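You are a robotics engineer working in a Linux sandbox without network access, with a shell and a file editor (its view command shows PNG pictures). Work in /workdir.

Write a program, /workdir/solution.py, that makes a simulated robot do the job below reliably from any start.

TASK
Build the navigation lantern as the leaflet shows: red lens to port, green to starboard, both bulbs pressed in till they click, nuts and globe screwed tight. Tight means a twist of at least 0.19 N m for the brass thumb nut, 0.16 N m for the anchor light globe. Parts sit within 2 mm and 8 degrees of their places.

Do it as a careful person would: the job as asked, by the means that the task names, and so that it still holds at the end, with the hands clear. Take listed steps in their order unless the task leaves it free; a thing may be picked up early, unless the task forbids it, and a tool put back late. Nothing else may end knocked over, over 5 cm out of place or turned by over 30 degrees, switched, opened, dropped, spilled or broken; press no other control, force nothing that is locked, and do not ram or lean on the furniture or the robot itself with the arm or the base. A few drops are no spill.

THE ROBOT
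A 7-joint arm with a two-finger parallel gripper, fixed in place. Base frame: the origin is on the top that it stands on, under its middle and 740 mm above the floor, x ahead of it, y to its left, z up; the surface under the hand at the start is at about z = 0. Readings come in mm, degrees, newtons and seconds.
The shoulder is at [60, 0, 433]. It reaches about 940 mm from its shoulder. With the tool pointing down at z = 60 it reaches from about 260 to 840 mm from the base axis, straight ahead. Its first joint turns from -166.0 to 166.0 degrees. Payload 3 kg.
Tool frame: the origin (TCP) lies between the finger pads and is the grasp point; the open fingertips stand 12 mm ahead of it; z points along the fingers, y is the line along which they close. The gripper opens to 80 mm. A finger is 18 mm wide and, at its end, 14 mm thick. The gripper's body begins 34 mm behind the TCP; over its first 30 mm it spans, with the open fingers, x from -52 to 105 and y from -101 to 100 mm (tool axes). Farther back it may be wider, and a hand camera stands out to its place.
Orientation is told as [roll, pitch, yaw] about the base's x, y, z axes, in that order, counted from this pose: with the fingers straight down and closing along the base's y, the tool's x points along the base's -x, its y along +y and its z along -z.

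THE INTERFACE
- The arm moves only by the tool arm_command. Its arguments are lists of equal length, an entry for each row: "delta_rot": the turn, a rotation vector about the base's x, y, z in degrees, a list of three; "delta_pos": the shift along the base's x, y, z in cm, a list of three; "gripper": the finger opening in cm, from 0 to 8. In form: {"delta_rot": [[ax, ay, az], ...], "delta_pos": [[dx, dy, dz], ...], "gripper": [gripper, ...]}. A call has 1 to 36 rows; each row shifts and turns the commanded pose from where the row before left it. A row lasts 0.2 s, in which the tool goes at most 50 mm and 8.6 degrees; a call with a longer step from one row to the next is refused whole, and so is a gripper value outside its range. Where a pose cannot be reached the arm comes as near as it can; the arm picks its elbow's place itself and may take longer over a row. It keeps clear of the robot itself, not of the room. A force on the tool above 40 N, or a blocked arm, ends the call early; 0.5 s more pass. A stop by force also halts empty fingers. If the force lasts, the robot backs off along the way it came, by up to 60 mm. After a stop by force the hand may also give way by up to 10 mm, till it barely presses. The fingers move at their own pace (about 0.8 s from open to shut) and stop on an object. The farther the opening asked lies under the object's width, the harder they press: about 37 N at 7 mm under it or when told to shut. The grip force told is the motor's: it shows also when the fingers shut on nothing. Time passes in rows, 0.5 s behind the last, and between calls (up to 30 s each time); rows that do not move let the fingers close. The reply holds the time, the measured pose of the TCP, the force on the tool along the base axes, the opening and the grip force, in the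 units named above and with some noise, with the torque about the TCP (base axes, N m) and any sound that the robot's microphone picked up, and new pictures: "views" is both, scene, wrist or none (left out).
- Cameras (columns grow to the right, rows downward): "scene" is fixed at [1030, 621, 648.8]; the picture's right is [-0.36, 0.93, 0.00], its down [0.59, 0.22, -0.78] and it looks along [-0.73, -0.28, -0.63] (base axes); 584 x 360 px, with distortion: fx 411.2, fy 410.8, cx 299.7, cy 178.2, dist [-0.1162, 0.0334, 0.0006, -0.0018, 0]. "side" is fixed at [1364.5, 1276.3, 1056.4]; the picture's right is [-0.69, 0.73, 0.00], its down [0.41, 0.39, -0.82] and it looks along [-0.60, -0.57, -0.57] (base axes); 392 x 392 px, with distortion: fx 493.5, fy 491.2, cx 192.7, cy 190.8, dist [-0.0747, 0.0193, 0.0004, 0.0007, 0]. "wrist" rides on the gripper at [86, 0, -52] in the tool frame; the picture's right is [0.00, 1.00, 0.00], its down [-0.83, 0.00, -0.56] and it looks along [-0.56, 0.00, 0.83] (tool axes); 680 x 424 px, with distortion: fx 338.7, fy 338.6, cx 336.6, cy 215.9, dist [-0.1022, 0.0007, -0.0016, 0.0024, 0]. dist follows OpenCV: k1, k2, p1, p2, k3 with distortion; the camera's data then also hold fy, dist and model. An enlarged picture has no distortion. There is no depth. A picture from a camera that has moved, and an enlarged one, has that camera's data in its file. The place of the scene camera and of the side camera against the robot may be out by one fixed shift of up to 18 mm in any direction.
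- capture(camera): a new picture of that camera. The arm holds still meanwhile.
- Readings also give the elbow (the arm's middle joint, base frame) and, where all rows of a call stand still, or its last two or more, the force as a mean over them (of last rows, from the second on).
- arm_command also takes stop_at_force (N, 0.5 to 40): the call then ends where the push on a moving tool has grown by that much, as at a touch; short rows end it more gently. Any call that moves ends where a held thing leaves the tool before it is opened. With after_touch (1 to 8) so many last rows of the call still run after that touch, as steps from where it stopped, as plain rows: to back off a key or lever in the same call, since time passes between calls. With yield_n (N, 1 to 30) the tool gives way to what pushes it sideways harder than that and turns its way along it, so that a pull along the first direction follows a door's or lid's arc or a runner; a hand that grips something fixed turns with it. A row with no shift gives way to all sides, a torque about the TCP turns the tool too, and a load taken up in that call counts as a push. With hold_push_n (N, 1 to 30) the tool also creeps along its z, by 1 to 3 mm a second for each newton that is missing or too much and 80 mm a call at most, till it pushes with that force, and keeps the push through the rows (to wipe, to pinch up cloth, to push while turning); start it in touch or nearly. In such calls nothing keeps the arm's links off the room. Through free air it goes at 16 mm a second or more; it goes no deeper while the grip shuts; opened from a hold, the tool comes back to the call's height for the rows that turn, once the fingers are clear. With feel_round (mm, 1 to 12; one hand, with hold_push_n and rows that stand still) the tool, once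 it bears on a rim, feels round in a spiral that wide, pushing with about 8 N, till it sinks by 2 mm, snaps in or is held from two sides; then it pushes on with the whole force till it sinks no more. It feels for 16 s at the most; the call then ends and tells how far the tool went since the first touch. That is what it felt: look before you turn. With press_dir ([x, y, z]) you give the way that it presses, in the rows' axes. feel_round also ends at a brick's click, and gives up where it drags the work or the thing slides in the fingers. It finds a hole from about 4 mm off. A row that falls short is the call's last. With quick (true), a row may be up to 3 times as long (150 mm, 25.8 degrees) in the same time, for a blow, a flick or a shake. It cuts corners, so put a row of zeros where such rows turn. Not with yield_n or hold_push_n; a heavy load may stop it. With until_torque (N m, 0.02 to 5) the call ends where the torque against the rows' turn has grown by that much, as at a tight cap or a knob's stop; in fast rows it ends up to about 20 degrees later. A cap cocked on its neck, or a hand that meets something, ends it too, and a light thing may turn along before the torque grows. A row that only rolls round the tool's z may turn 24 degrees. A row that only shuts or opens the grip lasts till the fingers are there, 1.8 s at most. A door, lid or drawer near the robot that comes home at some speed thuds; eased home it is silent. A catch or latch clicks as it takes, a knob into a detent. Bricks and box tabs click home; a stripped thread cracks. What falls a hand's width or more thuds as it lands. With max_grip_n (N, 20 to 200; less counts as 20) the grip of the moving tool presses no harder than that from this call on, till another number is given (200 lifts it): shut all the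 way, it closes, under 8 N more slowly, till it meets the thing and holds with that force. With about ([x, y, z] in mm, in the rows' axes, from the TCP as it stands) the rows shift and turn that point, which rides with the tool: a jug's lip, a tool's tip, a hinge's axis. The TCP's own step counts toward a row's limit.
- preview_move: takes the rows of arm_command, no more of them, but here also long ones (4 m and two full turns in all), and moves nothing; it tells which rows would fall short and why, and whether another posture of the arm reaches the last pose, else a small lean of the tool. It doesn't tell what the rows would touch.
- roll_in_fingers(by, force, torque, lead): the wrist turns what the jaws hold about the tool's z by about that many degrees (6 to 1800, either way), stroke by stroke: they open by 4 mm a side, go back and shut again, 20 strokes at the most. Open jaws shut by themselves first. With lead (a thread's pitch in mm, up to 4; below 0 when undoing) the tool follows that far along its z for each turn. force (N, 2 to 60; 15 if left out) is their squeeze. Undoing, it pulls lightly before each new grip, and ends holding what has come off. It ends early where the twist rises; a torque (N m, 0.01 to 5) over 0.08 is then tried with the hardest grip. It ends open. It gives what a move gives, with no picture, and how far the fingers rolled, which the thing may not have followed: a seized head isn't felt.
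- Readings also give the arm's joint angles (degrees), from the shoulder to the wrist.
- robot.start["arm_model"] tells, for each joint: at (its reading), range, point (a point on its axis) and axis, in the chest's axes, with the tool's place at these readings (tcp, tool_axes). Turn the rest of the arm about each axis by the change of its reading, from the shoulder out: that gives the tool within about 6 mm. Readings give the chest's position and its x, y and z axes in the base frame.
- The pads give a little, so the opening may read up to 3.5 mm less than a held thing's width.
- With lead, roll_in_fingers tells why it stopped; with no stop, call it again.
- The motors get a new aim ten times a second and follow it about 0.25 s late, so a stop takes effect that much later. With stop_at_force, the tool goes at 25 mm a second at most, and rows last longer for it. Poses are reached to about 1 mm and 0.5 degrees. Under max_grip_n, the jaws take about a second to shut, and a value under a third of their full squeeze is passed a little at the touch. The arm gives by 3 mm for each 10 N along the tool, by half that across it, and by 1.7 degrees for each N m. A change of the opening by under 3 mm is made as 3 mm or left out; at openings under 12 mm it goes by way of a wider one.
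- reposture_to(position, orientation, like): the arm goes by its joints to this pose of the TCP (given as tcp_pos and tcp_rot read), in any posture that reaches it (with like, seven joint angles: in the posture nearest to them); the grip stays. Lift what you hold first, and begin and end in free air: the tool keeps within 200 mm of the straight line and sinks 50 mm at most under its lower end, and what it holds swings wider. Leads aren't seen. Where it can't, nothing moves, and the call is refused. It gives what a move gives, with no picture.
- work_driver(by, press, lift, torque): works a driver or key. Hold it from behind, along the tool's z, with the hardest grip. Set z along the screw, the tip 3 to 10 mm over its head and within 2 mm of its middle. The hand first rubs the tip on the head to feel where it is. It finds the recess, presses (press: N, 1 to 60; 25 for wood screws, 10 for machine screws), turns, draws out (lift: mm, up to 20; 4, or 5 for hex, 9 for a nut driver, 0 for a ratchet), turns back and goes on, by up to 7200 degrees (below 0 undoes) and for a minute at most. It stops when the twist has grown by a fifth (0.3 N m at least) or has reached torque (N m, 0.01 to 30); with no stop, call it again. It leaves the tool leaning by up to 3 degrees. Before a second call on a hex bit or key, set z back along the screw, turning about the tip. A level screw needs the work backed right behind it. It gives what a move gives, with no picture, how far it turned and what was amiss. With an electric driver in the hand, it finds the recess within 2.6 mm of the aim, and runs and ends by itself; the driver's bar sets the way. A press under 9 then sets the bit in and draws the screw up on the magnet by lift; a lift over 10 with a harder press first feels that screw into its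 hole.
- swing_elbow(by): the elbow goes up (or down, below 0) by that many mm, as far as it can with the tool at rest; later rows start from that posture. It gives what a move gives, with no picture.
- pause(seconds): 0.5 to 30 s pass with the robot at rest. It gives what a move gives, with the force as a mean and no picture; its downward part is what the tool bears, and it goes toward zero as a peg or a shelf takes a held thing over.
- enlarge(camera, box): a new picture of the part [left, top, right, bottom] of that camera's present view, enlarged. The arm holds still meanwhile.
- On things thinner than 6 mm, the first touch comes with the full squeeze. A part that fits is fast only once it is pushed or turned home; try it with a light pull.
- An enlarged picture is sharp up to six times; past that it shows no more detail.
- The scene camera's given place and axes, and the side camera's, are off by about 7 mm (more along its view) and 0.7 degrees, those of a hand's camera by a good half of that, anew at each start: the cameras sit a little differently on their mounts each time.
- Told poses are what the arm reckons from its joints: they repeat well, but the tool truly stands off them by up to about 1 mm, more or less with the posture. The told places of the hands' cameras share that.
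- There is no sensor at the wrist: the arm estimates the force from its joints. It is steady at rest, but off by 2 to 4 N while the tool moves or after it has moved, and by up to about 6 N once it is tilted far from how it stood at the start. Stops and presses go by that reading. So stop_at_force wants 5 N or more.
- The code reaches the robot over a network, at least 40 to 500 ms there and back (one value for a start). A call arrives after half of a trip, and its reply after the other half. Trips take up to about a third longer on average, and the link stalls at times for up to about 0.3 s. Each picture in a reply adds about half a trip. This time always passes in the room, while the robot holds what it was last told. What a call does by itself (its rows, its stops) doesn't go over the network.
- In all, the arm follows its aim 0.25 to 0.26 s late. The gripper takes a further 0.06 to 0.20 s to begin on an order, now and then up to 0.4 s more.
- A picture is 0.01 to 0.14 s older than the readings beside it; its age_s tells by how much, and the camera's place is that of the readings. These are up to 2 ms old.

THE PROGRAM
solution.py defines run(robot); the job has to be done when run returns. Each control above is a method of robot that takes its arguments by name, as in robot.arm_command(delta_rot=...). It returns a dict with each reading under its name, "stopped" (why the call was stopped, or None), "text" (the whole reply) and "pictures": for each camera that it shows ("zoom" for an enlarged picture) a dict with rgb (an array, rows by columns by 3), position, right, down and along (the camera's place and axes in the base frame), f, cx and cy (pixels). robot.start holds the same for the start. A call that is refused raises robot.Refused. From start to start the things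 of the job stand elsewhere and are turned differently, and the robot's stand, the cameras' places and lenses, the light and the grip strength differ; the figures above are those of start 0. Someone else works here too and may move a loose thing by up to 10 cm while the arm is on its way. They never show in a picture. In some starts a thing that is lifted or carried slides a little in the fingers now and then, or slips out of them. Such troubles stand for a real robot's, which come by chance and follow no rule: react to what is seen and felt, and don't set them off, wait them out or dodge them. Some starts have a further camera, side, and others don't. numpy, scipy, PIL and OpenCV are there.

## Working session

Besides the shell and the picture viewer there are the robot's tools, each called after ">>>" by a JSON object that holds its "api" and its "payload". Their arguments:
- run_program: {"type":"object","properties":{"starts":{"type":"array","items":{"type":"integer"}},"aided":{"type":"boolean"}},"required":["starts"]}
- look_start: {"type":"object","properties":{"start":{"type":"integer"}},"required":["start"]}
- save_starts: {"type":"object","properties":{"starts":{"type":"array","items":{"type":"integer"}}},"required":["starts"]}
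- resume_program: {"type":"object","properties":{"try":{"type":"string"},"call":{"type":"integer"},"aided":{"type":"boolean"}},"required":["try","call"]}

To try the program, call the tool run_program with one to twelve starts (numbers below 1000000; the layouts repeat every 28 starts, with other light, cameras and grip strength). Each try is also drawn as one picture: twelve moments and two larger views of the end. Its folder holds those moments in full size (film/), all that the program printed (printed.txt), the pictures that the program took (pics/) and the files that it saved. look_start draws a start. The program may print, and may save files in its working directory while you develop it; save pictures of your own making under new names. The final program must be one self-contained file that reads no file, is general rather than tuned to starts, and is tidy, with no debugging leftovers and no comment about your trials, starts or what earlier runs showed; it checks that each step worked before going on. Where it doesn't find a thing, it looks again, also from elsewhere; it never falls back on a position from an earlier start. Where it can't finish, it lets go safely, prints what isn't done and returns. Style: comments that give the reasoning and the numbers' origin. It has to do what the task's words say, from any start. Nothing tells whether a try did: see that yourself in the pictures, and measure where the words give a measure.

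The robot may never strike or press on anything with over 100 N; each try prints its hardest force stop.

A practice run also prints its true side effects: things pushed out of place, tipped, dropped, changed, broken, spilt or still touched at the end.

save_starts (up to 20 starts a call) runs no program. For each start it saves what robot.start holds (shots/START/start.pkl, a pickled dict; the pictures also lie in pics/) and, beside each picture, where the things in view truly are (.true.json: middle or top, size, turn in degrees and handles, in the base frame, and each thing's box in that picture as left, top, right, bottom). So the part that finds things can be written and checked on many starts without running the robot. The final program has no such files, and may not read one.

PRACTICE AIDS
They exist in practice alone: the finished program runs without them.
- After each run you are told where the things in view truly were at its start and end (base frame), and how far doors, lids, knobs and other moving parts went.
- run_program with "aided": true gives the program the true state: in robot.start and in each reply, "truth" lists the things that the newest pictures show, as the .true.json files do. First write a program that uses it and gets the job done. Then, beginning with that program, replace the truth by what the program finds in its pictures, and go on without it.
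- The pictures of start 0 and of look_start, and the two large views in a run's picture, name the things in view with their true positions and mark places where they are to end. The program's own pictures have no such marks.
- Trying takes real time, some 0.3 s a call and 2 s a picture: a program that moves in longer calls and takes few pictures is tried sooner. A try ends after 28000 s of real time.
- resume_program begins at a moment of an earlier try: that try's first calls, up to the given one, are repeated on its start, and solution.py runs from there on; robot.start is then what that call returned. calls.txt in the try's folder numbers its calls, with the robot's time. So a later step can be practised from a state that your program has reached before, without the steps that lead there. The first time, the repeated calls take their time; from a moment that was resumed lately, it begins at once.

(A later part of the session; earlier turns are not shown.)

```bash
cd /workdir && cat src/60_bench.py src/35_kinds.py src/30_shapes.py
```

```text
# ---------------------------------------------------------------------------------------------
# Getting about and looking
# ---------------------------------------------------------------------------------------------

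class Part:
    """A part of the kit at pose T, with the scan that showed it and how sharply."""

    def __init__(self, kind, T, scan=None, sharp=0.0):
        self.kind, self.T, self.scan, self.sharp = kind, T, scan, sharp

    def middle(self):
        return carry(self.T, self.kind.shape.middle)


def about(point, v):
    """The small motion v with its turn about this point."""
    return pose(point) @ twist(v) @ pose(-np.asarray(point))


def around(point, radius):
    return point + radius * np.vstack([np.eye(3), -np.eye(3)])


# From CLOSE a picture shows the 10 cm round a part that it may have been moved by; from WIDE, half
# of the board. The SWEEP's places (foot's frame) cover the board and the table round it.
CLOSE, WIDE = 190, 320
SWEEP = [(-40, 280), (-30, -270), (-170, 90), (110, 0), (-170, -110), (-250, 320), (-250, -320),
         (100, 340), (100, -340)]


class Bench:
    """What is known of the table, with the means to move over it and to look at it."""

    def __init__(self, robot):
        self.robot, self.arm = robot, Arm(robot)
        self.chain = self.arm.chain
        self.wide = View(robot.start["pictures"]["wrist"])
        self.on_tool = inv(self.arm.tool) @ self.wide.told
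        self.mount = pose()  # how the hand's camera truly sits, against its told place
        self.foot = self.leaflet = self.khaki = self.lost = None
        self.loose, self.mounted = [], []
        self.failed = []  # tool poses in which a part could not be taken

    def lantern(self):
        """The foot and all that is on it by now, as shapes with their poses."""
        return ([(s, self.foot) for s in (FOOT, POSTS, PEDESTAL)]
                + [(p.kind.shape, p.T) for p in self.mounted])

    def furniture(self):
        return [(BASKET, self.foot), (STAND, pose()), self.leaflet]

    def ground(self, without=(), more=()):
        things = [(s, self.foot) for s in (BOARD_BLOCK, PLATE_BLOCK, HOLDERS, SOCKET)]
        things += [(p.kind.shape, p.T) for p in self.loose if p not in without]
        return Ground(self.foot, [carry(T, s.triangles)
                                  for s, T in [*things, *self.lantern(), *self.furniture(), *more]])

    def travel(self, T, q, ground, load=None):
        arm = self.arm
        up, q, down = find_way(self.chain, ground, [arm.aim, T], [arm.joints, q], arm.width, load)
        if not (arm.along(up) and arm.jump(down[0], q) and arm.along(down)):
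            raise Trouble(f"stopped on the way: {arm.stopped}")

    def look(self, points=None):
        """An enlarged picture from the hand, of all that it sees or round these points."""
        box = np.r_[0, 0, self.wide.size]
        if points is not None:
            uv = self.wide.pixels(carry(inv(self.arm.tool @ self.on_tool @ self.mount), points))
            half = self.wide.size / 2 * np.clip((np.ptp(uv, axis=0) / self.wide.size).max(), 0.2, 1)
            middle = np.clip((uv.min(0) + uv.max(0)) / 2, half, self.wide.size - half)
            box = np.r_[middle - half, middle + half]
        self.arm.note(self.robot.pause(seconds=0.5))
        reply = self.robot.enlarge(camera="wrist", box=box.round().astype(int).tolist())
        return self.seen(reply["pictures"]["zoom"])

    def seen(self, picture):
        """The view in a picture from the hand, placed by the tool's reading at rest.

        The picture's own axes are finer than that reading, but its place is a millimetre off it.
        """
        view = View(picture, self.arm.width)
        view.tool = pose(self.arm.tool[:3, 3], (view.told @ inv(self.on_tool))[:3, :3])
        view.told = view.tool @ self.on_tool
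        view.camera = view.told @ self.mount
        return view

    def look_at(self, target, distance, ground, leans=(0, 15, 34), unlike=(), radius=None):
        """Aims the camera at the target from the handiest side that differs from earlier views."""
        camera = self.on_tool @ self.mount
        turns = [turn(Z, yaw) @ FINGERS_DOWN @ turn(Y, lean) @ turn(X, roll)
                 for yaw in range(0, 360, 15) for lean in leans for roll in (0, -20, 20)]
        T = np.array([pose(target - R @ carry(camera, [0, 0, distance]), R) for R in turns])
        cost, q = rate(self.chain, ground, raised(T, -20), 80)
        q, room = self.chain.solve(T, q)
        eyes = (T @ camera)[:, :3, 3]
        sight = target + unit(eyes - target)[:, None] * np.arange(45, distance, 5)[:, None]
        cost += 6 * (ground.height(sight, 14) > sight[..., 2]).any(1)
        cost += np.abs(q - self.arm.joints).max(1) / 60 + np.where(room > 2, 0, np.inf)
        for view in unlike:
            cost += 5 * np.maximum(0, T[:, :3, 1] @ view.tool[:3, 1])
        if cost.min() == np.inf:
            if distance > 600:
                raise Trouble("no place from which to look there")
            return self.look_at(target, distance + 70, ground, (0, 15, 34), unlike, radius)
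        self.travel(T[cost.argmin()], q[cost.argmin()], ground)
        self.open_wide()
        return self.look(radius and around(target, radius))

    def open_wide(self):
        if self.arm.opening < 80:
            self.arm.grip(80)

    def hand_in(self, view):
        """The fingers as something that hides what lies behind them."""
        return fingers(view.width), view.tool

    def sighting(self, view, shape, place, blockers=()):
        """A shape at pose place(x) in a view, behind the fingers and these shapes."""
        back = inv(view.camera)
        return Sighting(view, shape, lambda x: back @ place(x),
                        [(s, back @ T) for s, T in [self.hand_in(view), *blockers]])

    def fit(self, views, shape, T, spread, reach, blockers=(), prior=None):
        """A shape's pose near T in these views, and the share of its outline that they bear out.

        spread is in the base's axes. The pose is as the first view has it: in another posture
        the arm errs otherwise, by about a millimetre.
        """
        middle = carry(T, shape.middle)
        sightings = [self.sighting(v, shape, lambda x, i=i: shifted(
            about(middle, x[:6]) @ T, x[3 + 3 * i:6 + 3 * i] * (i > 0)), blockers)
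            for i, v in enumerate(views)]
        x = settle(sightings, np.r_[spread, np.ones(3 * len(views) - 3)], reach,
                   prior=prior and (lambda x: prior(about(middle, x[:6]) @ T)))
        seen = sum(s.seen for s in sightings)
        return about(middle, x[:6]) @ T, sum(s.support * s.seen for s in sightings) / max(seen, 60)

    # ----- The things that stay where they are -----

    def calibrate(self, views, reach, pads=False):
        """Finds the foot and the camera's true seat on the hand together, from several sides.

        The far plate alone leaves a shift of the camera open against a turn; the near pads settle it.
        """
        foot = self.foot

        def place(x, k):
            there = shifted(foot @ twist(x[6:12]), x[12 + 3 * k:15 + 3 * k])
            return views[k].camera @ inv(views[k].told @ twist(x[:6])) @ there

        sightings = [self.sighting(v, shape, lambda x, k=k: place(x, k), self.lantern())
                     for k, v in enumerate(views) for shape in (PLATE, LABELS)]
        faces = [(PAD_FACES, inv(self.on_tool @ self.mount))]
        sightings += [Sighting(v, PADS, lambda x: inv(self.on_tool @ twist(x[:6])), faces, 1, 80)
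                      for v in views if pads]
        # The camera is off by about 4 mm and 0.4 degrees, the foot stands flat on the table, and
        # the arm errs by some tenths of a millimetre from view to view.
        spread = np.r_[5, 5, 5, 0.6, 0.6, 0.6, 20, 20, 0.7, 0.001, 0.001, 5, [0.3] * 3 * len(views)]
        x = settle(sightings, spread, reach, np.r_[untwist(self.mount), 0 * spread[6:]],
                   lambda x: np.array([(foot @ twist(x[6:12]))[2, 3] / 0.5]))
        self.mount, self.foot = twist(x[:6]), foot @ twist(x[6:12])
        for v in views:
            v.camera = v.told @ self.mount
        return np.average([s.support for s in sightings], weights=[s.seen + 1 for s in sightings])

    def foot_in(self, view, blockers=()):
        """The foot's pose as this view has it: aiming by that takes the arm's own error out."""
        sightings = [self.sighting(view, shape, lambda x: self.foot @ twist(x),
                                   [*self.lantern(), *blockers]) for shape in (PLATE, LABELS)]
        return self.foot @ twist(settle(sightings, [1, 1, 0.7, 0.1, 0.1, 0.2], 2.5))

    def first_look(self):
        """Finds the foot from above all that stands on the table; gives the view."""
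        arm, views = self.arm, []
        pictures = list(self.robot.start["pictures"].values())
        for tries in range(5):
            score, self.foot = max((find_foot(View(p)) for p in pictures), key=lambda f: f[0])
            # The foot itself scores 0.7 and more; anything else stays under 0.6.
            if score < 0.65:
                # Perhaps the arm hides it: look at the table a side at a time.
                self.foot = pose(turn(Z, heading(arm.tool[:3, 3]) + 50 * (-1) ** tries * (tries + 1))
                                 @ [480, 0, 0])
            ceiling = Ground(self.foot, [carry(self.foot, Shape(
                block(-520, 480, -720, 720, 0, LEAFLET_TOP + 5)).triangles)])
            views.append(self.look_at(carry(self.foot, [60, 0, 20]), 500, ceiling, (15, 34), views))
            score, foot = find_foot(views[-1])
            if score > 0.65:
                self.foot = foot
                if self.calibrate(views[-1:], 14) > 0.6:
                    return views[-1]
            pictures = list(self.robot.capture(camera="scene")["pictures"].values())
        raise Trouble("the lantern's foot is nowhere to be seen")

    def orient(self):
        """Measures the foot, the camera's seat and the leaflet, and lists the loose parts."""
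        views = [self.first_look()]

        def unsurveyed():
            # The leaflet stands just off the board's bow edge, up to 60 mm to either side.
            self.leaflet = leaflet_room(60), self.foot @ pose([BOARD[1] + 14, 0, 0])
            return self.ground(more=[(Shape(block(*BOARD, 0, TALLEST)), self.foot)])

        for leans, distance in (((34,), 260), ((0,), 220), ((0,), 220), ((0,), 220)):
            views.append(self.look_at(carry(self.foot, [0, 0, 30]), distance, unsurveyed(), leans,
                                      views[1:]))
            self.calibrate(views, 10)
        if self.calibrate(views[1:], 4, pads=True) < 0.7:
            raise Trouble("the pictures of the foot don't agree")
        views[0].camera = views[0].told @ self.mount
        for x, y in SWEEP[:2]:
            views.append(self.look_at(carry(self.foot, [x, y, 20]), WIDE, unsurveyed(), (15, 34)))
        self.find_leaflet(views)
        for view in views[:0:-1]:
            self.notice(view)

    def find_leaflet(self, views):
        fits = []
        for side in (-45, -15, 15, 45):
            guess = self.foot @ pose([BOARD[1] + 30, side, 0])
            sightings = [self.sighting(v, LEAFLET, lambda x: guess @ twist(x), self.lantern())
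                         for v in views]
            x = settle(sightings, [8, 20, 0.3, 0.05, 0.05, 3], 20)
            fits.append((np.average([s.support for s in sightings],
                                    weights=[s.seen + 1 for s in sightings]), guess @ twist(x)))
        support, T = max(fits, key=lambda f: f[0])
        if support > 0.8:
            self.leaflet = leaflet_room(3), T

    # ----- The loose parts -----

    def lay(self, kind, T, views, blockers):
        """Fits a part that rests on the table. Only on uneven ground can it lean."""
        spin = 0.01 if kind.turned and abs(T[2, 2]) > 0.9 else 8
        back, eye, middle = inv(self.foot), views[0].camera[:3, 3], carry(T, kind.shape.middle)
        sunk = level_at(*carry(back, middle)[:2]) - carry(back @ T, kind.shape.corners)[:, 2].min()
        flat = shifted(T, (middle - eye) * sunk / (middle - eye)[2])
        best = self.fit(views, kind.shape, flat, [4, 4, 0.3, 0.05, 0.05, spin], 5, blockers)
        cloud = carry(back @ best[0], kind.cloud)
        if best[1] < 0.85 and (np.ptp(level_at(*cloud.T[:2])) or (clearances(cloud) < 4).sum() > 1):
            leaning = self.fit(views, kind.shape, best[0], [5, 5, 5, 10, 10, spin], 8, blockers,
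                               lambda U: clearances(carry(back @ U, kind.cloud)).min(keepdims=True))
            if leaning[1] > best[1] + 0.1:
                return leaning[0], leaning[1] - 0.05
        return best

    def identify(self, scan, patch, former):
        """The part that a patch shows, or None. former are the parts that were thereabouts."""
        guesses = scan.guesses(patch)
        usual = {g.kind: g for g in guesses[::-1] if not g.kind.oddness(g.T)}
        blockers = self.lantern() + [(p.kind.shape, p.T) for p in self.loose]
        blockers += [(s, raised(self.foot, -1)) for s in (PLATE_BLOCK, HOLDERS)]
        best = (0, None)
        for i, guess in enumerate(guesses):
            kind = guess.kind
            if guess.gain < 0.5 * guesses[0].gain or i > 3 and usual.get(kind) is not guess:
                continue
            T, support = self.lay(kind, guess.T, [scan.view], blockers)
            match = scan.match(kind, T, 0, scan.evidence(kind, scan.left))
            score = support + match.purity + match.gain / max(guesses[0].gain, 1) / 2
            # One view can mistake a standing part for a lying one; two can't.
            for earlier in [p.scan for p in former if p.scan
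                            and np.linalg.norm(p.middle() - carry(T, kind.shape.middle)) < 50][:1]:
                then = earlier.match(kind, T, 3)
                if then.purity > 0.4 and then.seen > 0.3:
                    both = self.lay(kind, T, [scan.view, earlier.view], blockers)
                    if both[1] > max(0.7, support - 0.15):
                        T, score = both[0], score + (both[1] + then.purity - 1) / 2
            score -= 0.2 * kind.oddness(T)
            if score > best[0] and support > 0.65 and match.purity > 0.45:
                best = (score, Part(kind, kind.levelled(T), scan, scan.sharpness(match)))
        return best[1]

    def notice(self, view, afresh=None, hiding=()):
        """Brings the list of loose parts up to date with a view; gives those found anew in it."""
        scan = Scan(view, self.foot, [self.hand_in(view), *self.lantern(), *self.furniture(),
                                      *hiding], self.khaki)
        self.khaki, doubted, found = scan.khaki, {}, []
        for part in self.loose[:]:
            match = scan.match(part.kind, part.T, 4)
            if match.seen > 0.5 and (part is afresh or match.purity < 0.4
                                     or scan.sharpness(match) > 1.3 * part.sharp):
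                self.loose.remove(part)
                doubted[part] = match.purity
            else:
                scan.explain(part.kind, part.T)
        for patch in scan.patches():
            part = self.identify(scan, patch, doubted)
            if part:
                found.append(part)
                self.loose.append(part)
                scan.explain(part.kind, part.T)
            else:
                scan.left &= ~patch
        # What still shows its colour, though no shape fitted it, stays on the list as it was.
        self.loose += [part for part, purity in doubted.items() if purity > 0.4 and all(
            np.linalg.norm(part.middle() - p.middle()) > 30 for p in found)]
        return found

    def find(self, kind):
        """A loose part of this kind, seen just now from close by; last, one that gave trouble."""
        visits = []
        for _ in range(18):
            def nearest(parts):
                return sorted(parts, key=lambda p: np.linalg.norm(p.middle() - self.arm.tool[:3, 3])
                              + 500 * sum(np.linalg.norm(p.middle() - T[:3, 3]) < 30 for T in self.failed))

            # Where it was seen, where it was lost, what could be mistaken for it, and all over.
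            places = [(p.middle(), CLOSE, 3, p) for p in nearest(self.loose) if p.kind is kind]
            places += [(self.lost, WIDE, 2, None)] * (self.lost is not None)
            places += [(p.middle(), CLOSE, 1, p) for p in nearest(self.loose)
                       if p.kind is not kind and p.kind.colours[0] == kind.colours[0] and p.sharp < 1]
            places += [(carry(self.foot, [x, y, 20]), WIDE, 1, None) for x, y in SWEEP]
            earlier = [[view for there, far, view in visits
                        if far == distance and np.linalg.norm(there - place) < 30]
                       for place, distance, _, _ in places]
            k = np.argmin([len(views) // place[2] for views, place in zip(earlier, places)])
            place, distance, _, part = places[k]
            view = self.look_at(place, distance, self.ground(), unlike=earlier[k],
                                radius=part and 100)
            visits.append((place, distance, view))
            self.lost = place if part and part.kind is kind else self.lost
            found = [p for p in self.notice(view, part) if p.kind is kind and p.sharp > 0.9
                     and np.linalg.norm(p.middle() - place) < 120]
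            if part and found:
                self.lost = None
                return min(found, key=lambda p: np.linalg.norm(p.middle() - place))
        raise Trouble(f"no {kind.name} is to be seen")
class Kind:
    """A kind of part: its shape, the ways it can rest and the ways the fingers can take it.

    pinches are (grasp point, closing direction, width, cost). The hand may come from any side of
    the closing direction; lean is its angle from straight above the upright part. Only grasps
    that lean by most_lean or less can put the part in its place.
    """

    def __init__(self, name, count, colours, shape, rests, pinches, most_lean, turned=False):
        self.name, self.count, self.colours = name, count, colours.split()
        self.shape, self.turned = shape, turned
        self.rests = [np.eye(3)] + rests
        found = []
        for point, closing, width, cost in pinches:
            for y in (unit(closing), -unit(closing)):
                level = abs(y[2]) < 0.5
                z = -Z if level else X
                for lean in np.arange(-180, 180, 7.5):
                    found.append((pose(point, turn(y, lean) @ np.c_[np.cross(y, z), y, z]), width,
                                  cost, level and abs(lean) <= most_lean))
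        self.grasps, self.widths, self.costs, self.final = map(np.array, zip(*found))
        self.cloud = shape.surface(2.5)

    def bite(self, G):
        """For tool poses G in the part's frame: how far to each side it reaches between the
        fingers, and how far inside the pads they first touch it (below zero: not with the pads).
        """
        G = G.astype(np.float32)
        x, y, z = ((self.cloud - G[:, None, :3, 3]) @ G[:, :3, :3]).transpose(2, 0, 1)
        between = np.where((abs(x) < 9) & (z < 12), [y, -y], -99)
        sides = between.max(2)
        inside = np.where(between > sides[..., None] - 0.7, np.minimum(9 - abs(x), 12 - abs(z)), -1)
        on_palm = ((abs(x) < 20) & (z < -31)).any(1)
        return sides, np.where(on_palm, -1, inside.max(2).min(0))

    def fits(self, G, width):
        """Whether a grasp G is close to one that can put the part in its place."""
        same = self.grasps[self.final & (abs(self.widths - width) < 3)]
        return ((np.linalg.norm(same[:, :3, 3] - G[:3, 3], axis=1) < 9)
                & (same[:, :3, 2] @ G[:3, 2] > np.cos(np.radians(12)))).any()

    def resting(self, rest, x, y, level, yaw):
        """The pose of such a part in one of its rests, with its middle over x, y."""
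        R = turn(Z, yaw) @ self.rests[rest]
        middle = R @ self.shape.middle
        return pose([x - middle[0], y - middle[1], level - (self.shape.corners @ R[2]).min()], R)

    def levelled(self, T):
        """The same pose; a round part that lies is taken to lie with its y level."""
        if self.turned and abs(T[2, 2]) < 0.9:
            return T @ pose(R=turn(Z, heading(-T[2, :3])))
        return T

    def oddness(self, T):
        """Bulbs mostly lie and the other parts stand; an odd rest needs better evidence."""
        rest = self.rest_of(T)
        return float(rest == 2 if "bulb" in self.name else rest != 0)

    def rest_of(self, T):
        return int(np.argmax([self.levelled(T)[2, :3] @ R[2] for R in self.rests]))


def round_pinches(heights, width):
    return [([0, 0, z], turn(Z, a) @ Y, width, 0.5 * k)
            for k, z in enumerate(heights) for a in range(0, 180, 15)]


def bulb_kind(name, base, body, length):
    pinches = round_pinches([length - 7], 2 * body) + [([0, 0, length / 2], Z, length, 2)]
    return Kind(name, 1, "pale", bulb_shape(base, body, length), [ON_SIDE, ON_HEAD], pinches, 0, True)


def lens_kind(name, colour, span):
    # By the wall, with the whole finger on it, or by the two ends.
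    pinches = [(turn(Z, a) @ [38, 0, 36], turn(Z, a) @ X, 4.5, abs(a) / 15)
               for a in range(-40, 41, 10) if abs(a) < span / 2 - 15]
    end = turn(Z, span / 2) @ [40, 0, 0]
    pinches += [([end[0], 0, z], Y, 2 * end[1], 2) for z in (32, 22)] + [([38, 0, 22.5], Z, 45, 2)]
    return Kind(name, 1, colour, lens_shape(span), [turn(Y, -90), ON_SIDE], pinches, 25)


ON_SIDE, ON_HEAD = turn(Y, 90), turn(Y, 180)
LARGE_BULB = bulb_kind("large bulb", 7.5, 12, 40)
SMALL_BULB = bulb_kind("small bulb", 5.5, 9.2, 38)
RED_LENS = lens_kind("red lens", "red", 93)
GREEN_LENS = lens_kind("green lens", "green", 93)
STERN_LENS = lens_kind("stern lens", "pale", 115.9)
# A fallen screen is propped up by its flange: 5.4 mm over 24 mm is 13 degrees.
LIGHT_SCREEN = Kind("screen", 2, "black", SCREEN,
                    [turn(X, 90) @ turn(Z, 13), turn(X, -90) @ turn(Z, -13), ON_SIDE],
                    [([-2.5, 0, 37], Y, 5, 0), ([0, 0, 35], X, 27, 1.5), ([0, 0, 23], X, 27, 2)], 25)
LANTERN_DECK = Kind("deck", 1, "black pale", DECK, [], round_pinches([18], 40), 0)
THUMB_NUT = Kind("nut", 3, "brass", NUT, [ON_SIDE, ON_HEAD], round_pinches([15, 10, 19], 24.6), 0, True)
ANCHOR_GLOBE = Kind("globe", 1, "black pale", GLOBE, [ON_SIDE], round_pinches([45, 30], 52), 0, True)
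KINDS = [LARGE_BULB, LIGHT_SCREEN, RED_LENS, GREEN_LENS, STERN_LENS, LANTERN_DECK, THUMB_NUT,
         SMALL_BULB, ANCHOR_GLOBE]
# ---------------------------------------------------------------------------------------------
# The kit. Sizes are measured from enlarged pictures. A part's origin lies at its bottom, on its
# axis. The foot's frame has x to the bow, y to port and its origin on the table.
# ---------------------------------------------------------------------------------------------

BOARD_TOP, PLATE_TOP, FLOOR, RIM, SOCKET_TOP = 9.2, 20.2, 45, 53, 56.6
DECK_SEAT, DECK_TOP, STUD_TOP = 91, 96, 107
BOARD = (-190.0, 140.0, -420.0, 420.0)
SECTOR = 112.5  # the side lights' arc: screens and studs stand at this bearing from the bow
STUDS = [pose(R=turn(Z, a)) @ pose([57, 0, 0]) for a in (0, SECTOR, -SECTOR)]
SLOTS = [pose(R=turn(Z, a)) @ pose([31.75, 0, FLOOR]) for a in (0, SECTOR, -SECTOR)]


def bulb_shape(base, body, length):
    return Shape(lathe([(0, 0), (base - 1.2, 0), (base, 1.2), (base, 14), (body, 14),
                        (body, length - 2), (body - 2, length), (0, length)], n=24))


def lens_shape(span):
    return Shape(lathe([(39.2, 0), (40, 1), (40, 45), (36, 45), (36, 1), (36.8, 0)], span, 16))


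def deck_shape():
    faces = lathe([(0, 0), (48, 0), (48, 3.2), (20, 3.2), (20, 17.5), (16.3, 17.5), (16.3, 3.2),
                   (9.1, 3.2), (9.1, 16), (5.6, 16), (5.6, 3.2), (0, 3.2)], n=48)
    for stud in STUDS:
        faces += moved(lathe([(8, 0), (8, 3.9), (3.5, 3.9), (3.5, 0)], n=16), stud)
    return Shape(faces)


def foot_shape():
    faces = lathe([(0, 41), (48, 41), (48, FLOOR), (44, FLOOR), (44, RIM), (40.5, RIM),
                   (40.5, FLOOR), (35.5, FLOOR), (35.5, RIM), (32, RIM), (32, FLOOR), (0, FLOOR)])
    return Shape(faces + moved(SCREEN.faces, SLOTS[0]))


SCREEN = Shape(block(-13.5, 10.5, -2.5, 2.5, 0, 45.4) + block(10.5, 13.5, -2.5, 2.5, 0, 7.5)
               + block(10.5, 13.5, -7.9, 7.9, 7.5, 45.4))
NUT = Shape(lathe([(7, 0), (7, 5.4), (12.3, 5.4), (12.3, 15.4), (3.3, 15.4), (3.3, 0)]))
GLOBE = Shape(lathe([(0, 0), (26.3, 0), (26.3, 14.5), (25, 14.5), (25, 47), (26.4, 47),
                     (26.4, 51), (0, 51)]))
DECK = deck_shape()
PLATE = Shape(block(-85, 85, -100, 100, PLATE_TOP - 0.1, PLATE_TOP))
LABELS = Shape([face for y in (-96.2, 54.2) for face in
                block(-61.3, -41.1, y, y + 42, PLATE_TOP + 0.5, PLATE_TOP + 0.51)])
FOOT = foot_shape()
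SOCKET = Shape(lathe([(11.5, FLOOR), (11.5, SOCKET_TOP), (7.7, SOCKET_TOP), (7.7, FLOOR)], n=24))
POSTS = Shape([f for stud in STUDS for f in
               moved(lathe([(0, FLOOR), (3, FLOOR), (3, STUD_TOP), (0, STUD_TOP)], n=12), stud)])
PEDESTAL = Shape(lathe([(0, PLATE_TOP), (42, PLATE_TOP), (48, 41), (0, 41)], n=16)
                 + [f for stud in STUDS for f in moved(block(-12, 8, -8, 8, 39, FLOOR), stud)])
# The board carries wooden holders for the bulbs and the screens, and a wash basket stands off
# its port end.
RINGS = [(75, 170), (75, -320)]
RACKS = [(x - 6.5, x + 6.5, 152, 188, BOARD_TOP, 17) for x in (-20, -95)]
HOLDERS = Shape([f for rack in RACKS for f in block(*rack)] + [f for x, y in RINGS for f in moved(
    lathe([(15, BOARD_TOP), (15, 17), (8, 17), (8, BOARD_TOP)], n=16), pose([x, y, 0]))])
BASKET = Shape(block(-184, 107, 441, 700, 0, 68))
STEPS = [(*BOARD, 0, BOARD_TOP), (-85, 85, -100, 100, BOARD_TOP, PLATE_TOP)]
BOARD_BLOCK, PLATE_BLOCK = (Shape(block(*step)) for step in STEPS)


def level_at(x, y):
    """The height of table, board or plate at this place in the foot's frame."""
    return np.max([top * ((x > x0) & (x < x1) & (y > y0) & (y < y1))
                   for x0, x1, y0, y1, _, top in STEPS], 0)


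def clearances(points):
    """How far a cloud in the foot's frame is from the table, each step and each holder."""
    x, y, z = points.T
    gaps = [z] + [np.max([x0 - x, x - x1, y0 - y, y - y1, z - top], 0)
                  for x0, x1, y0, y1, _, top in STEPS + RACKS]
    gaps += [np.maximum(np.hypot(x - a, y - b) - 15, z - 17) for a, b in RINGS]
    return np.min(gaps, 1)


def fingers(width):
    """The two fingers in the tool's frame, a little oversize, for what they hide."""
    faces = []
    for side in (pose(), pose(R=turn(Z, 180))):
        y = width / 2
        section = [(y, 13), (y, -40), (y + 28, -40), (y + 28, -24), (y + 15, -4), (y + 15, 13)]
        faces += moved(prism(section, -10.5, 10.5), side @ pose(R=np.c_[Y, Z, X]))
    return Shape(faces)


# The roots of the open fingers' black pads; toward their faces the pads are rounded.
PADS = Shape([face for y in (-48.8, 44) for face in block(-9.4, 9.6, y, y + 4.8, -5.1, 8.9)])
PAD_FACES = Shape([face for y in (-44.1, 42.9) for face in block(-9.7, 9.9, y, y + 1.2, -5.4, 9.2)])

# The leaflet leans back at 60 degrees. Its origin is under its lower edge.
LEAFLET_TOP, LEAFLET_LEAN = 265, 0.575
LEAFLET = Shape(moved(prism([(0.7, 3), (0.8, 3), (151.4, LEAFLET_TOP), (151.3, LEAFLET_TOP)],
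                            -210.5, 210.5), pose(R=turn(X, 90))))


def leaflet_room(wider):
    """The leaflet and the room under it, as steps."""
    return Shape([face for z in range(0, LEAFLET_TOP, 5) for face in
                  block(z * LEAFLET_LEAN - 2, 195, -211 - wider, 211 + wider, 0, z + 5)])
```

```bash
cd /workdir && cat src/50_plan.py src/20_fit.py
```

```text
# ---------------------------------------------------------------------------------------------
# Room for the hand
# ---------------------------------------------------------------------------------------------

def shell(x0, x1, y0, y1, z0, z1, step):
    """Points on a box's faces, at most step apart."""
    ticks = [np.linspace(a, b, int(np.ceil((b - a) / step)) + 1)
             for a, b in ((x0, x1), (y0, y1), (z0, z1))]
    grid = np.stack(np.meshgrid(*ticks), -1).reshape(-1, 3)
    return grid[(np.isclose(grid, [x0, y0, z0]) | np.isclose(grid, [x1, y1, z1])).any(1)]


# The hand in the tool's frame, from its data sheet and from pictures of it. A finger is given
# from its pad outward.
FINGER = np.vstack([shell(-9, 9, 0, 14, -6, 12, 4.7), shell(-9, 9, 0, 20, -16, -11, 5),
                    shell(-10, 10, 0, 26, -33, -21, 5.3)])
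BODY = np.vstack([shell(-19, 19, -101, 101, -58, -34, 12), shell(-26, 26, -101, 101, -106, -70, 13),
                  shell(-52, -29, -16, 16, -81, -45, 12), shell(74, 98, -13, 13, -66, -50, 12),
                  shell(85, 109, -13, 13, -82, -64, 12), shell(30, 82, -6, 6, -90, -78, 12),
                  Shape(lathe([(45, -155), (45, -107), (44, -107), (44, -155)], n=20)).surface(16)])
LINK_RADIUS = 60.0  # the wrist's and the forearm's
# The robot's own mounting plate and base. With the margins below, the hand stays the 8 mm from
# them that the arm keeps by itself.
STAND = Shape(block(-194, 148, -131, 217, 0, 106) + block(-100, 60, -85, 85, 0, 240)
              + moved(lathe([(0, 0), (68, 0), (68, 300), (0, 300)], n=16), pose([60, 0, 0])))


class Ground:
    """The height of what stands on the table, on a millimetre grid round the foot.

    All is taken as solid down to the table, so the way straight up is always free.
    """

    CORNER, SIZE = np.array([-520, -720]), (1440, 1000)

    def __init__(self, foot, solids):
        self.to_grid = shifted(inv(foot), -np.r_[self.CORNER, 0])
        self.bare = np.zeros(self.SIZE, np.float32)
        for triangles in solids:
            self.draw(triangles)
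        self.layers = {}

    def draw(self, triangles):
        q = carry(self.to_grid, triangles)
        low = np.clip(q[..., :2].min((0, 1)) - 1, 0, self.SIZE[::-1]).astype(int)
        high = np.clip(q[..., :2].max((0, 1)) + 2, 0, self.SIZE[::-1]).astype(int)
        patch = self.bare[low[1]:high[1], low[0]:high[0]]
        if patch.size:
            new, tops = np.zeros_like(patch), triangles[..., 2].max(1)
            corners = np.round((q[..., :2] - low) * 8).astype(np.int32)
            for k in np.argsort(tops):
                cv2.fillConvexPoly(new, corners[k], float(tops[k]), shift=3)
            np.maximum(patch, new, out=patch)

    def with_more(self, triangles):
        other = copy.copy(self)
        other.bare, other.layers = self.bare.copy(), {}
        other.draw(triangles)
        return other

    def height(self, points, margin):
        """The highest thing within margin mm of each point, measured level."""
        cell = max(1, margin // 6)
        if margin not in self.layers:
            coarse = cv2.dilate(self.bare, np.ones((cell, cell)), anchor=(0, 0))[::cell, ::cell]
            self.layers[margin] = cv2.dilate(coarse, disc(margin // cell))
        layer, A = self.layers[margin], self.to_grid.astype(points.dtype)
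        u, v = (((points @ A[i, :3] + A[i, 3] + 0.5) / cell).astype(np.int32) for i in (0, 1))
        return layer[v.clip(0, layer.shape[0] - 1), u.clip(0, layer.shape[1] - 1)]

    def gap(self, T, points, margin):
        """For tool poses T, the least height of these points of the tool over the ground."""
        T = T.astype(np.float32)
        p = points.astype(np.float32) @ T[:, :3, :3].transpose(0, 2, 1) + T[:, None, :3, 3]
        return (p[..., 2] - self.height(p, margin)).min(1)

    def finger_gap(self, T, opening, margin):
        half = np.broadcast_to(opening, len(T))[:, None] / 2 * T[:, :3, 1]
        gaps = []
        for side in (1, -1):
            U = T.copy()
            U[:, :3, 3] += side * half
            gaps.append(self.gap(U, FINGER * (1, side, 1), margin))
        return np.minimum(*gaps)

    def link_gap(self, chain, q):
        """The same for the links, as balls from behind the hand to half way up the forearm."""
        points, _, T = chain.forward(q)
        balls = [T[:, :3, 3] - 195 * T[:, :3, 2]]
        balls += [points[:, 4] + s * (points[:, 3] - points[:, 4]) for s in (0, 0.2, 0.4, 0.6)]
        p = np.stack(balls, 1)
        return np.min([p[..., 2] - self.height(p, int(r * LINK_RADIUS)) - h * LINK_RADIUS
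                       for r, h in ((0.5, 1.0), (0.8, 0.87), (1.0, 0.6))], 0).min(1)


TALLEST = BOARD_TOP + 57  # the globe's top, as it stands on the board
HOVER = 60.0  # the hand comes straight down from this high, and looks first
TIP_GAP = 1.2  # between the fingertips and the board: what the arm and the camera err in height


def raised(T, by):
    T = np.array(T)
    T[..., 2, 3] += by
    return T


def tilt_cost(T):
    tilt = np.degrees(np.arccos(np.clip(-T[..., 2, 2], -1, 1)))
    return np.where(tilt < 72, tilt / 30 + (tilt / 40) ** 2, np.inf)


def rate(chain, ground, T, opening, wanted=True):
    """A cost for each tool pose, infinite where it is out of reach or touches; and its posture."""
    cost, q = np.full(len(T), np.inf), np.zeros((len(T), 7))
    opening = np.broadcast_to(opening, len(T))
    k = np.flatnonzero((tilt_cost(T) < np.inf) & wanted)
    k = k[ground.gap(T[k], BODY[::9], 7) > 3]
    k = k[ground.finger_gap(T[k], opening[k], 2) > 0.9]
    k = k[ground.gap(T[k], BODY, 7) > 3]
    if len(k):
        q[k], room = chain.solve(T[k])
        room = np.minimum(room, chain.solve(raised(T[k], 15), q[k])[1] + 1)
        good = (room > 2) & (ground.link_gap(chain, q[k]) > 3)
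        k, room = k[good], room[good]
        cost[k] = (np.maximum(0, 12 - room) / 4 + (ground.finger_gap(T[k], opening[k], 4) < 0.9)
                   + (ground.gap(T[k], BODY, 14) < 8) + tilt_cost(T[k]))
    return cost, q


def way_is_free(chain, ground, q0, q1, opening, load):
    """Whether the hand, and the points of a load in it, pass well clear from posture q0 to q1."""
    q = np.linspace(q0, q1, int(np.abs(q1 - q0).max() / 1.5) + 3)
    T = chain.forward(q)[2]
    gaps = [ground.finger_gap(T, opening, 14), ground.gap(T, BODY, 14), ground.link_gap(chain, q)]
    # A loose part may have been put anywhere since it was seen: keep over the tallest.
    lowest = FINGER
    if load is not None:
        gaps.append(ground.gap(T, load, 14))
        lowest = np.vstack([FINGER, load])
    return np.min(gaps) > 10 and (T[:, 2, :3] @ lowest.T + T[:, 2, 3:]).min() > TALLEST


def column(chain, T, q):
    """The poses straight above T, 15 mm apart, as high as the arm reaches; and their postures.

    Where the elbow can't fold or stretch enough, the hand leans by as little as will do.
    """
    across = unit(np.cross(Z, T[:3, 3] - chain.points[0]))
    turns = [turn(across, lean) @ T[:3, :3] for lean in (0, 5, -5, 10, -10, 15, -15, 20, -20)]
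    poses = np.array([[pose(T[:3, 3] + rise * Z, R) for R in turns] for rise in range(15, 460, 15)])
    postures, room = chain.solve(poses, q * (1, 1, 0, 1, 1, 1, 1))
    good = room.reshape(len(poses), -1) > 1
    level = np.arange(np.argmin(np.r_[good.any(1), False]))
    lean = good.argmax(1)[level]
    return [T, *poses[level, lean]], [q, *postures.reshape(len(poses), -1, 7)[level, lean]]


def above(chain, T, q, rise):
    """The pose of that column which is at least so high above T, and its posture."""
    poses, postures = column(chain, T, q)
    k = min(int(np.ceil(rise / 15)), len(poses) - 1)
    return poses[k], postures[k]


def find_way(chain, ground, ends, postures, opening, load):
    """The lowest free way between two poses: straight up, across by the joints, straight down.

    Gives the poses on the way up, the posture in which to arrive, and the poses on the way down.
    """
    (up, leave), (down, arrive) = (column(chain, T, q) for T, q in zip(ends, postures))
    for i, j in sorted(itertools.product(range(len(up)), range(len(down))), key=sum):
        step = up[i][2, 3] - down[j][2, 3]
        if abs(step) < 8 or (i == 0 or j == len(down) - 1) and step > 0 or (
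                j == 0 or i == len(up) - 1) and step < 0:
            if way_is_free(chain, ground, leave[i], arrive[j], opening, load):
                return up[:i + 1], arrive[j], down[j::-1]
    raise Trouble("no free way to the next pose")


# ---------------------------------------------------------------------------------------------
# Choosing a grasp
# ---------------------------------------------------------------------------------------------

# reach is the tool's pose in the part's frame as the fingers come down, and grasp the same once
# they have shut and squared the part. target is the part's pose at the end. A carry that is not
# final only sets the part down where, or how, it can be taken better.
Carry = namedtuple("Carry", "cost reach grasp opening width touch pick_q final target put put_q",
                   defaults=(None, None, None))


def release_for(width):
    return np.clip(width + 8, 12, 80)


def list_picks(chain, ground, kind, T, askew=()):
    """The grasps that are possible on a part at T, as carries without a target, best first.

    askew are angles by which the fingers may stand off square, so that the part turns as they shut.
    """
    k = np.flatnonzero(tilt_cost(T @ kind.grasps) < np.inf)
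    closing = (T @ kind.grasps[k])[:, :3, 1]
    # Where a part lies at a slant, only level fingers get down to its lower edge.
    slant = (abs(closing[:, 2]) > 0.07) & (abs(closing[:, 2]) < 0.35)
    swing = np.vstack([np.tile(a * Z, (len(k), 1)) for a in (0, *askew)]
                      + [np.degrees(np.cross(closing, unit(closing * (1, 1, 0))))[slant]])
    k = np.r_[np.tile(k, 1 + len(askew)), k[slant]]
    square = T @ kind.grasps[k]
    tools = square.copy()
    tools[:, :3, :3] = turn(swing) @ square[:, :3, :3]
    off = np.linalg.norm(swing, axis=1)
    # 6 mm a side allow for what the camera and the arm err; 3 mm where that doesn't fit.
    crowded = ground.with_more(carry(T, kind.shape.triangles))
    span = kind.widths[k] + np.sin(np.radians(off)) * np.where(kind.widths[k] < 10, 18, 12)
    wide, narrow = (np.clip(span + 2 * gap, 12, 80) for gap in (6, 3))
    tight = crowded.finger_gap(tools, narrow, 2) > np.minimum(crowded.finger_gap(tools, wide, 2), 0) + 2
    tight &= crowded.finger_gap(tools, wide, 2) < 0
    opening = np.where(tight, narrow, wide)
    # On a low part the hand stays up by as much as its fingertips need.
    lift = np.maximum(0, TIP_GAP - crowded.finger_gap(tools, opening, 2))
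    cost, q = rate(chain, crowded, raised(tools, lift), opening, lift < 15)
    good = cost < np.inf
    k, square, tools, off, tight, opening, lift, cost, q = (
        v[good] for v in (k, square, tools, off, tight, opening, lift, cost, q))
    # On a very low one the fingertips go down till they touch.
    touch = (lift > 0) & (kind.bite(inv(T) @ raised(tools, lift))[1] < 4)
    reach, grasp = (inv(T) @ raised(t, lift - TIP_GAP * touch) for t in (tools, square))
    sides, bite = kind.bite(reach)
    good = (bite > (3.5 if kind.turned and not askew else 1.2)) & (sides.max(0) < opening / 2 - 1.5)
    good &= abs(kind.bite(grasp)[0].sum(0) - kind.widths[k]) < 2
    good &= ground.finger_gap(raised(tools, lift), kind.widths[k], 1) > 0.5
    cost += kind.costs[k] + lift / 4 + np.maximum(0, 6 - bite) / 2 + off / 8 + 2 * tight + touch
    return [Carry(cost[i], reach[i], grasp[i], opening[i], kind.widths[k[i]], touch[i], q[i],
                  kind.final[k[i]] and lift[i] < 3 and off[i] == 0)
            for i in np.argsort(cost) if good[i]]


def list_puts(chain, ground, picks, targets_for):
    """The carries that take one of these picks to one of its targets, best first."""
    found, best = [], np.inf
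    for pick in picks:
        if pick.cost > best:
            continue
        targets, extra = targets_for(pick)
        # What is laid on its side needs no squaring: it can be let go just as it was taken.
        upright = targets[0, 2, 2] > 0.9
        tools = targets @ (pick.grasp if upright else pick.reach)
        # The part is lowered till it touches, so the fingertips may stay a little higher.
        tools = raised(tools, 0 if pick.final and len(targets) < 25 else 2 * TIP_GAP)
        cost, q = rate(chain, ground, tools, release_for(pick.width))
        cost += pick.cost + extra + np.abs(q - pick.pick_q).max(1) / 200
        found += [pick._replace(cost=cost[i], target=targets[i], put=tools[i], put_q=q[i])
                  for i in np.flatnonzero(cost < np.inf)]
        best = min(best, cost.min())
    return sorted(found, key=lambda c: c.cost)


def varied(carries, count):
    """The first few carries whose targets differ clearly from each other."""
    kept = []
    for c in carries:
        gaps = (untwist(inv(c.target) @ k.target) for k in kept)
        if all(np.linalg.norm(g[:3]) > 90 or np.linalg.norm(g[3:]) > 50 for g in gaps):
            kept.append(c)
            yield c
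        if len(kept) == count:
            return


def free_spots(chain, ground, foot, near):
    """Clear places on the board within easy reach, and a cost for each."""
    x, y = np.meshgrid(np.arange(BOARD[0] + 40, BOARD[1] - 39, 10),
                       np.arange(BOARD[2] + 40, BOARD[3] - 39, 10))
    p = carry(foot, np.c_[x.ravel(), y.ravel(), np.full(x.size, BOARD_TOP)])
    level = foot[2, 3] + BOARD_TOP + 1
    reach = np.linalg.norm((p - chain.points[0])[:, :2], axis=1)
    p = p[(ground.height(p, 42) < level) & (reach > 320) & (reach < 730)]
    cost = (np.linalg.norm(p - near, axis=1) / 300 + (ground.height(p, 60) > level)
            + (ground.height(p, 130) > 90))
    keep = []
    for i in np.argsort(cost):
        if not keep or np.linalg.norm(p[keep] - p[i], axis=1).min() > 35:
            keep.append(i)
    return p[keep], cost[keep]


def set_downs(chain, ground, kind, picks, rest, spots, spot_cost):
    """The carries that leave the part on a free spot, resting in the given way."""
    yaws = range(0, 360, 20)
    targets = np.array([kind.resting(rest, *p, yaw) for p in spots for yaw in yaws])

    def targets_for(pick):
        # A round part lies on any side: take the one that faces away from the hand.
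        roll = -heading(pick.grasp[:3, 2]) if kind.turned and rest else 0
        return targets @ pose(R=turn(Z, roll)), np.repeat(spot_cost, len(yaws))

    least = [p.cost + tilt_cost(targets_for(p)[0][0] @ p.grasp) for p in picks]
    usable = [picks[i]._replace(final=False) for i in np.argsort(least) if least[i] < np.inf]
    return list_puts(chain, ground, usable[:12], targets_for)


def choose_carry(chain, ground, foot, kind, T, seats, picks=None, stops=3):
    """The next carry on the way from pose T to one of the seats, with that many stops at most."""
    picks = list_picks(chain, ground, kind, T) if picks is None else picks
    if kind.rest_of(T) == 0:
        direct = list_puts(chain, ground, [p for p in picks if p.final], lambda pick: (seats, 0))
        if direct:
            return direct[0]
    if not stops or not picks:
        return None
    spots, spot_cost = free_spots(chain, ground, foot, carry(T, kind.shape.middle))
    # Upright at once if it can be done; else onto a side first, where it can be stood up.
    sides = [r for r, R in enumerate(kind.rests) if abs(R[2, 2]) < 0.5]
    for left in range(stops if len(spots) else 0):
        for rest in sides if left else [0]:
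            for option in varied(set_downs(chain, ground, kind, picks, rest, spots, spot_cost), 6):
                if choose_carry(chain, ground, foot, kind, option.target, seats, stops=left):
                    return option
    return None


# ---------------------------------------------------------------------------------------------
# Fitting shapes to the edges in pictures
# ---------------------------------------------------------------------------------------------

class View:
    """A picture, and the pose of the camera that took it."""

    def __init__(self, picture, width=80.0):
        self.rgb = np.ascontiguousarray(picture["rgb"][..., :3])
        self.size = np.array(self.rgb.shape[1::-1])
        self.f = np.array([picture["f"], picture.get("fy", picture["f"])])
        self.centre = np.array([picture["cx"], picture["cy"]])
        self.dist = np.array(picture.get("dist", np.zeros(5)), float)
        axes = np.c_[picture["right"], picture["down"], picture["along"]]
        self.told = pose(picture["position"], Rotation.from_matrix(axes).as_matrix())
        self.camera = self.told
        self.tool, self.width = None, width
        self.smooth = cv2.GaussianBlur(self.rgb.astype(np.float32), (0, 0), 0.7)

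    def pixels(self, q):
        """Where points in the camera's frame fall in the picture (OpenCV's lens model)."""
        x, y = (q[..., i] / np.maximum(q[..., 2], 1.0) for i in (0, 1))
        if self.dist.any():
            k1, k2, p1, p2, k3 = self.dist[:5]
            r2 = np.minimum(x * x + y * y, 2.5)
            k = 1 + r2 * (k1 + r2 * (k2 + r2 * k3))
            x, y = (x * k + 2 * p1 * x * y + p2 * (r2 + 2 * x * x),
                    y * k + 2 * p2 * x * y + p1 * (r2 + 2 * y * y))
        return np.stack([x, y], -1) * self.f + self.centre

    def project(self, points):
        return self.pixels(carry(inv(self.camera), points))

    def within(self, uv, border=0.0):
        return ((uv >= border) & (uv <= self.size - 1 - border)).all(-1)

    def rays(self, uv):
        K = np.array([[self.f[0], 0, self.centre[0]], [0, self.f[1], self.centre[1]], [0, 0, 1]])
        xy = cv2.undistortPoints(np.asarray(uv, float).reshape(-1, 1, 2), K, self.dist)[:, 0]
        return np.c_[xy, np.ones(len(xy))] @ self.camera[:3, :3].T

    def on_level(self, uv, z):
        """The points at height z that these pixels show."""
        d, eye = self.rays(uv), self.camera[:3, 3]
        return eye + d * ((z - eye[2]) / np.minimum(d[:, 2], -1e-3))[:, None]

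    def sample(self, uv, image=None):
        uv = np.asarray(uv, np.float32)
        return cv2.remap(self.smooth if image is None else image, uv[..., 0], uv[..., 1],
                         cv2.INTER_LINEAR, borderMode=cv2.BORDER_REPLICATE)

    def mask(self, shape, T):
        """The pixels that a shape at pose T covers, in a picture without distortion."""
        out = np.zeros(self.rgb.shape[:2], np.uint8)
        for q in moved(shape.faces, inv(self.camera) @ T):
            ahead = q[:, 2] - 10
            if ahead.min() < 0:
                # Cut the face off just in front of the camera.
                kept = []
                for i in range(len(q)):
                    if ahead[i - 1] * ahead[i] < 0:
                        kept.append(q[i] + (q[i - 1] - q[i]) * ahead[i] / (ahead[i] - ahead[i - 1]))
                    if ahead[i] >= 0:
                        kept.append(q[i])
                q = np.array(kept)
            if len(q):
                cv2.fillConvexPoly(out, np.round(self.pixels(q) * 8).astype(np.int32), 1, shift=3)
        return out


def covered(points, triangles, gap=0.6):
    """Which points (camera frame) have a triangle more than gap mm in front of them."""
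    a, b, c = triangles.transpose(1, 0, 2)
    n = np.cross(b - a, c - a)
    level = (n * a).sum(1)
    a, b, c, n, level = (v[level < 0] for v in (a, b, c, n, level))
    d = unit(points)
    hit = (d @ np.cross(a, b).T <= 0) & (d @ np.cross(b, c).T <= 0) & (d @ np.cross(c, a).T <= 0)
    reach = level / np.minimum(d @ n.T, -1e-9)
    return (hit & (reach < np.linalg.norm(points, axis=1)[:, None] - gap)).any(1)


def visible_edges(view, shape, T, blockers=(), count=260):
    """Points along the edges in sight of a shape at pose T in the camera's frame.

    Gives them in the shape's frame, with the edge's direction and whether it is the outline.
    """
    eye = inv(T)[:3, 3]
    left = ((eye - shape.start) * shape.left).sum(1) > 0
    right = ((eye - shape.start) * shape.right).sum(1) > 0
    rim = left != right
    k = np.flatnonzero(rim | (left & right & shape.crease))
    start, run = shape.start[k], shape.end[k] - shape.start[k]
    length = np.linalg.norm(np.cross(run, unit(start - eye)), axis=1)
    ends = np.cumsum(length)
    at = (np.arange(2 * count) + 0.5) / (2 * count) * ends[-1]
    j = np.searchsorted(ends, at)
    points = start[j] + run[j] * (1 - (ends[j] - at) / length[j])[:, None]
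    along = unit(run[j]) * np.where(left[k[j]], 1, -1)[:, None]
    q = carry(T, points)
    keep = view.within(view.pixels(q), 4) & (q[:, 2] > 20)
    own = carry(T, shape.triangles)
    keep[keep] = ~covered(q[keep], own)
    here = carry(T, shape.middle)
    for other, U in blockers:
        there = carry(U, other.middle)
        aside = np.linalg.norm(there - here * np.clip(there @ here / (here @ here), 0, 1))
        if aside < shape.radius + other.radius:
            keep[keep] = ~covered(q[keep], carry(U, other.triangles), 0.0)
    points, along, q, rim = points[keep], along[keep], q[keep], rim[k[j]][keep]
    outward = unit(np.cross(q, along @ T[:3, :3].T))
    rim[rim] = ~covered((q + 0.3 * outward)[rim], own, -1e4)
    return points, along, rim


def edge_candidates(view, uv, normal, reach, keep=4):
    """The strongest colour steps within reach pixels across an edge: offsets and strengths."""
    s = np.arange(-np.ceil(reach) - 2, np.ceil(reach) + 2.1, 0.5)
    line = uv[:, None] + s[None, :, None] * normal[:, None]
    side = 1.5 * normal[:, None, ::-1] * (1, -1)
    colour = (view.sample(line - side) + view.sample(line) + view.sample(line + side)) / 3
    rise = colour[:, 4:] - colour[:, :-4]
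    step = np.linalg.norm(rise, axis=2)
    before, here, after = step[:, :-2], step[:, 1:-1], step[:, 2:]
    # A step counts for more in the dark, where the same shapes differ by fewer grey levels.
    strength = np.linalg.norm(11 * rise / np.sqrt(colour[:, 2:-2] + 12), axis=2)[:, 1:-1]
    peak = np.where((here > before) & (here >= after) & view.within(line[:, 3:-3], 1), strength, 0)
    offset = s[3:-3] + 0.25 * (before - after) / np.minimum(before - 2 * here + after, -1e-6)
    best = np.argsort(-peak, axis=1)[:, :keep]
    return np.take_along_axis(offset, best, 1), np.take_along_axis(peak, best, 1)


class Sighting:
    """One shape in one view; place(x) is its pose in the camera's frame for the unknowns x."""

    def __init__(self, view, shape, place, blockers=(), inner=0.4, count=260):
        self.view, self.shape, self.place = view, shape, place
        self.blockers, self.inner, self.count = blockers, inner, count
        self.support = self.seen = 0.0

    def match(self, x, reach):
        view, T = self.view, self.place(x)
        self.points, along, self.rim = visible_edges(view, self.shape, T, self.blockers, self.count)
        if self.inner == 0:
            self.points, along, self.rim = (v[self.rim] for v in (self.points, along, self.rim))
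        self.seen = len(self.points)
        if self.seen:
            self.uv = view.pixels(carry(T, self.points))
            ahead = view.pixels(carry(T, self.points + 0.05 * along)) - self.uv
            self.normal = unit(ahead)[:, ::-1] * (-1, 1)
            self.scale = view.f[0] / np.median(carry(T, self.points)[:, 2])
            self.offsets, steps = edge_candidates(view, self.uv, self.normal,
                                                  max(3.0, reach * self.scale))
            # Soft shadows and grain give steps under about 5; a real edge gives 15 and more.
            self.worth = steps ** 3 / (steps ** 3 + 11.0 ** 3) * (0.7 + 0.3 * np.tanh(steps / 60))

    def moved_by(self, x):
        return ((self.view.pixels(carry(self.place(x), self.points)) - self.uv) * self.normal).sum(1)

    def equations(self, x, blur):
        """Weighted rows that pull each edge point toward the steps near it."""
        here = self.moved_by(x)
        sigma = max(0.8, blur * self.scale)
        miss = self.offsets - here[:, None]
        weight = self.worth * np.exp(-0.5 * (miss / sigma) ** 2)
        best = weight.argmax(1)[:, None]
        miss, weight = (np.take_along_axis(v, best, 1)[:, 0] for v in (miss, weight))
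        near = np.abs(self.offsets - here[:, None]) < max(1.5, 0.45 * self.scale)
        backed = (self.worth * near).max(1) > 0.3
        self.support = backed[self.rim].mean() if self.rim.any() else backed.mean()
        # Neighbouring points err together, so a whole outline counts as about 60 readings.
        weight = weight * np.where(self.rim, 1.0, self.inner) * 60 / self.count
        J = np.array([self.moved_by(x + 0.01 * e) - here for e in np.eye(len(x))]).T / 0.01
        w = np.sqrt(weight) / max(0.4, 0.5 * sigma)
        return J * w[:, None], miss * w


def settle(sightings, spread, reach=3.0, x=None, prior=None):
    """Finds the unknowns x that lay the shapes' edges on those of the pictures.

    spread is how far each unknown may be from zero, reach how far (mm) the edges may be off at
    first. The search narrows step by step. prior(x) gives further misses, in standard deviations.
    """
    spread = np.asarray(spread, float)
    x = np.zeros(len(spread)) if x is None else np.array(x, float)
    blur = reach / 2
    while True:
        for s in sightings:
            s.match(x, 2.5 * blur)
        for _ in range(3):
            rows = [s.equations(x, blur) for s in sightings if s.seen]
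            rows.append((np.diag(1 / spread), -x / spread))
            if prior is not None:
                here = prior(x)
                J = np.array([prior(x + 0.01 * e) - here for e in np.eye(len(x))]).T / 0.01
                rows.append((J, -here))
            J, miss = np.vstack([r[0] for r in rows]), np.concatenate([r[1] for r in rows])
            x = x + np.linalg.lstsq(J, miss, rcond=None)[0]
        if blur < 0.16:
            return x
        blur *= 0.6
```

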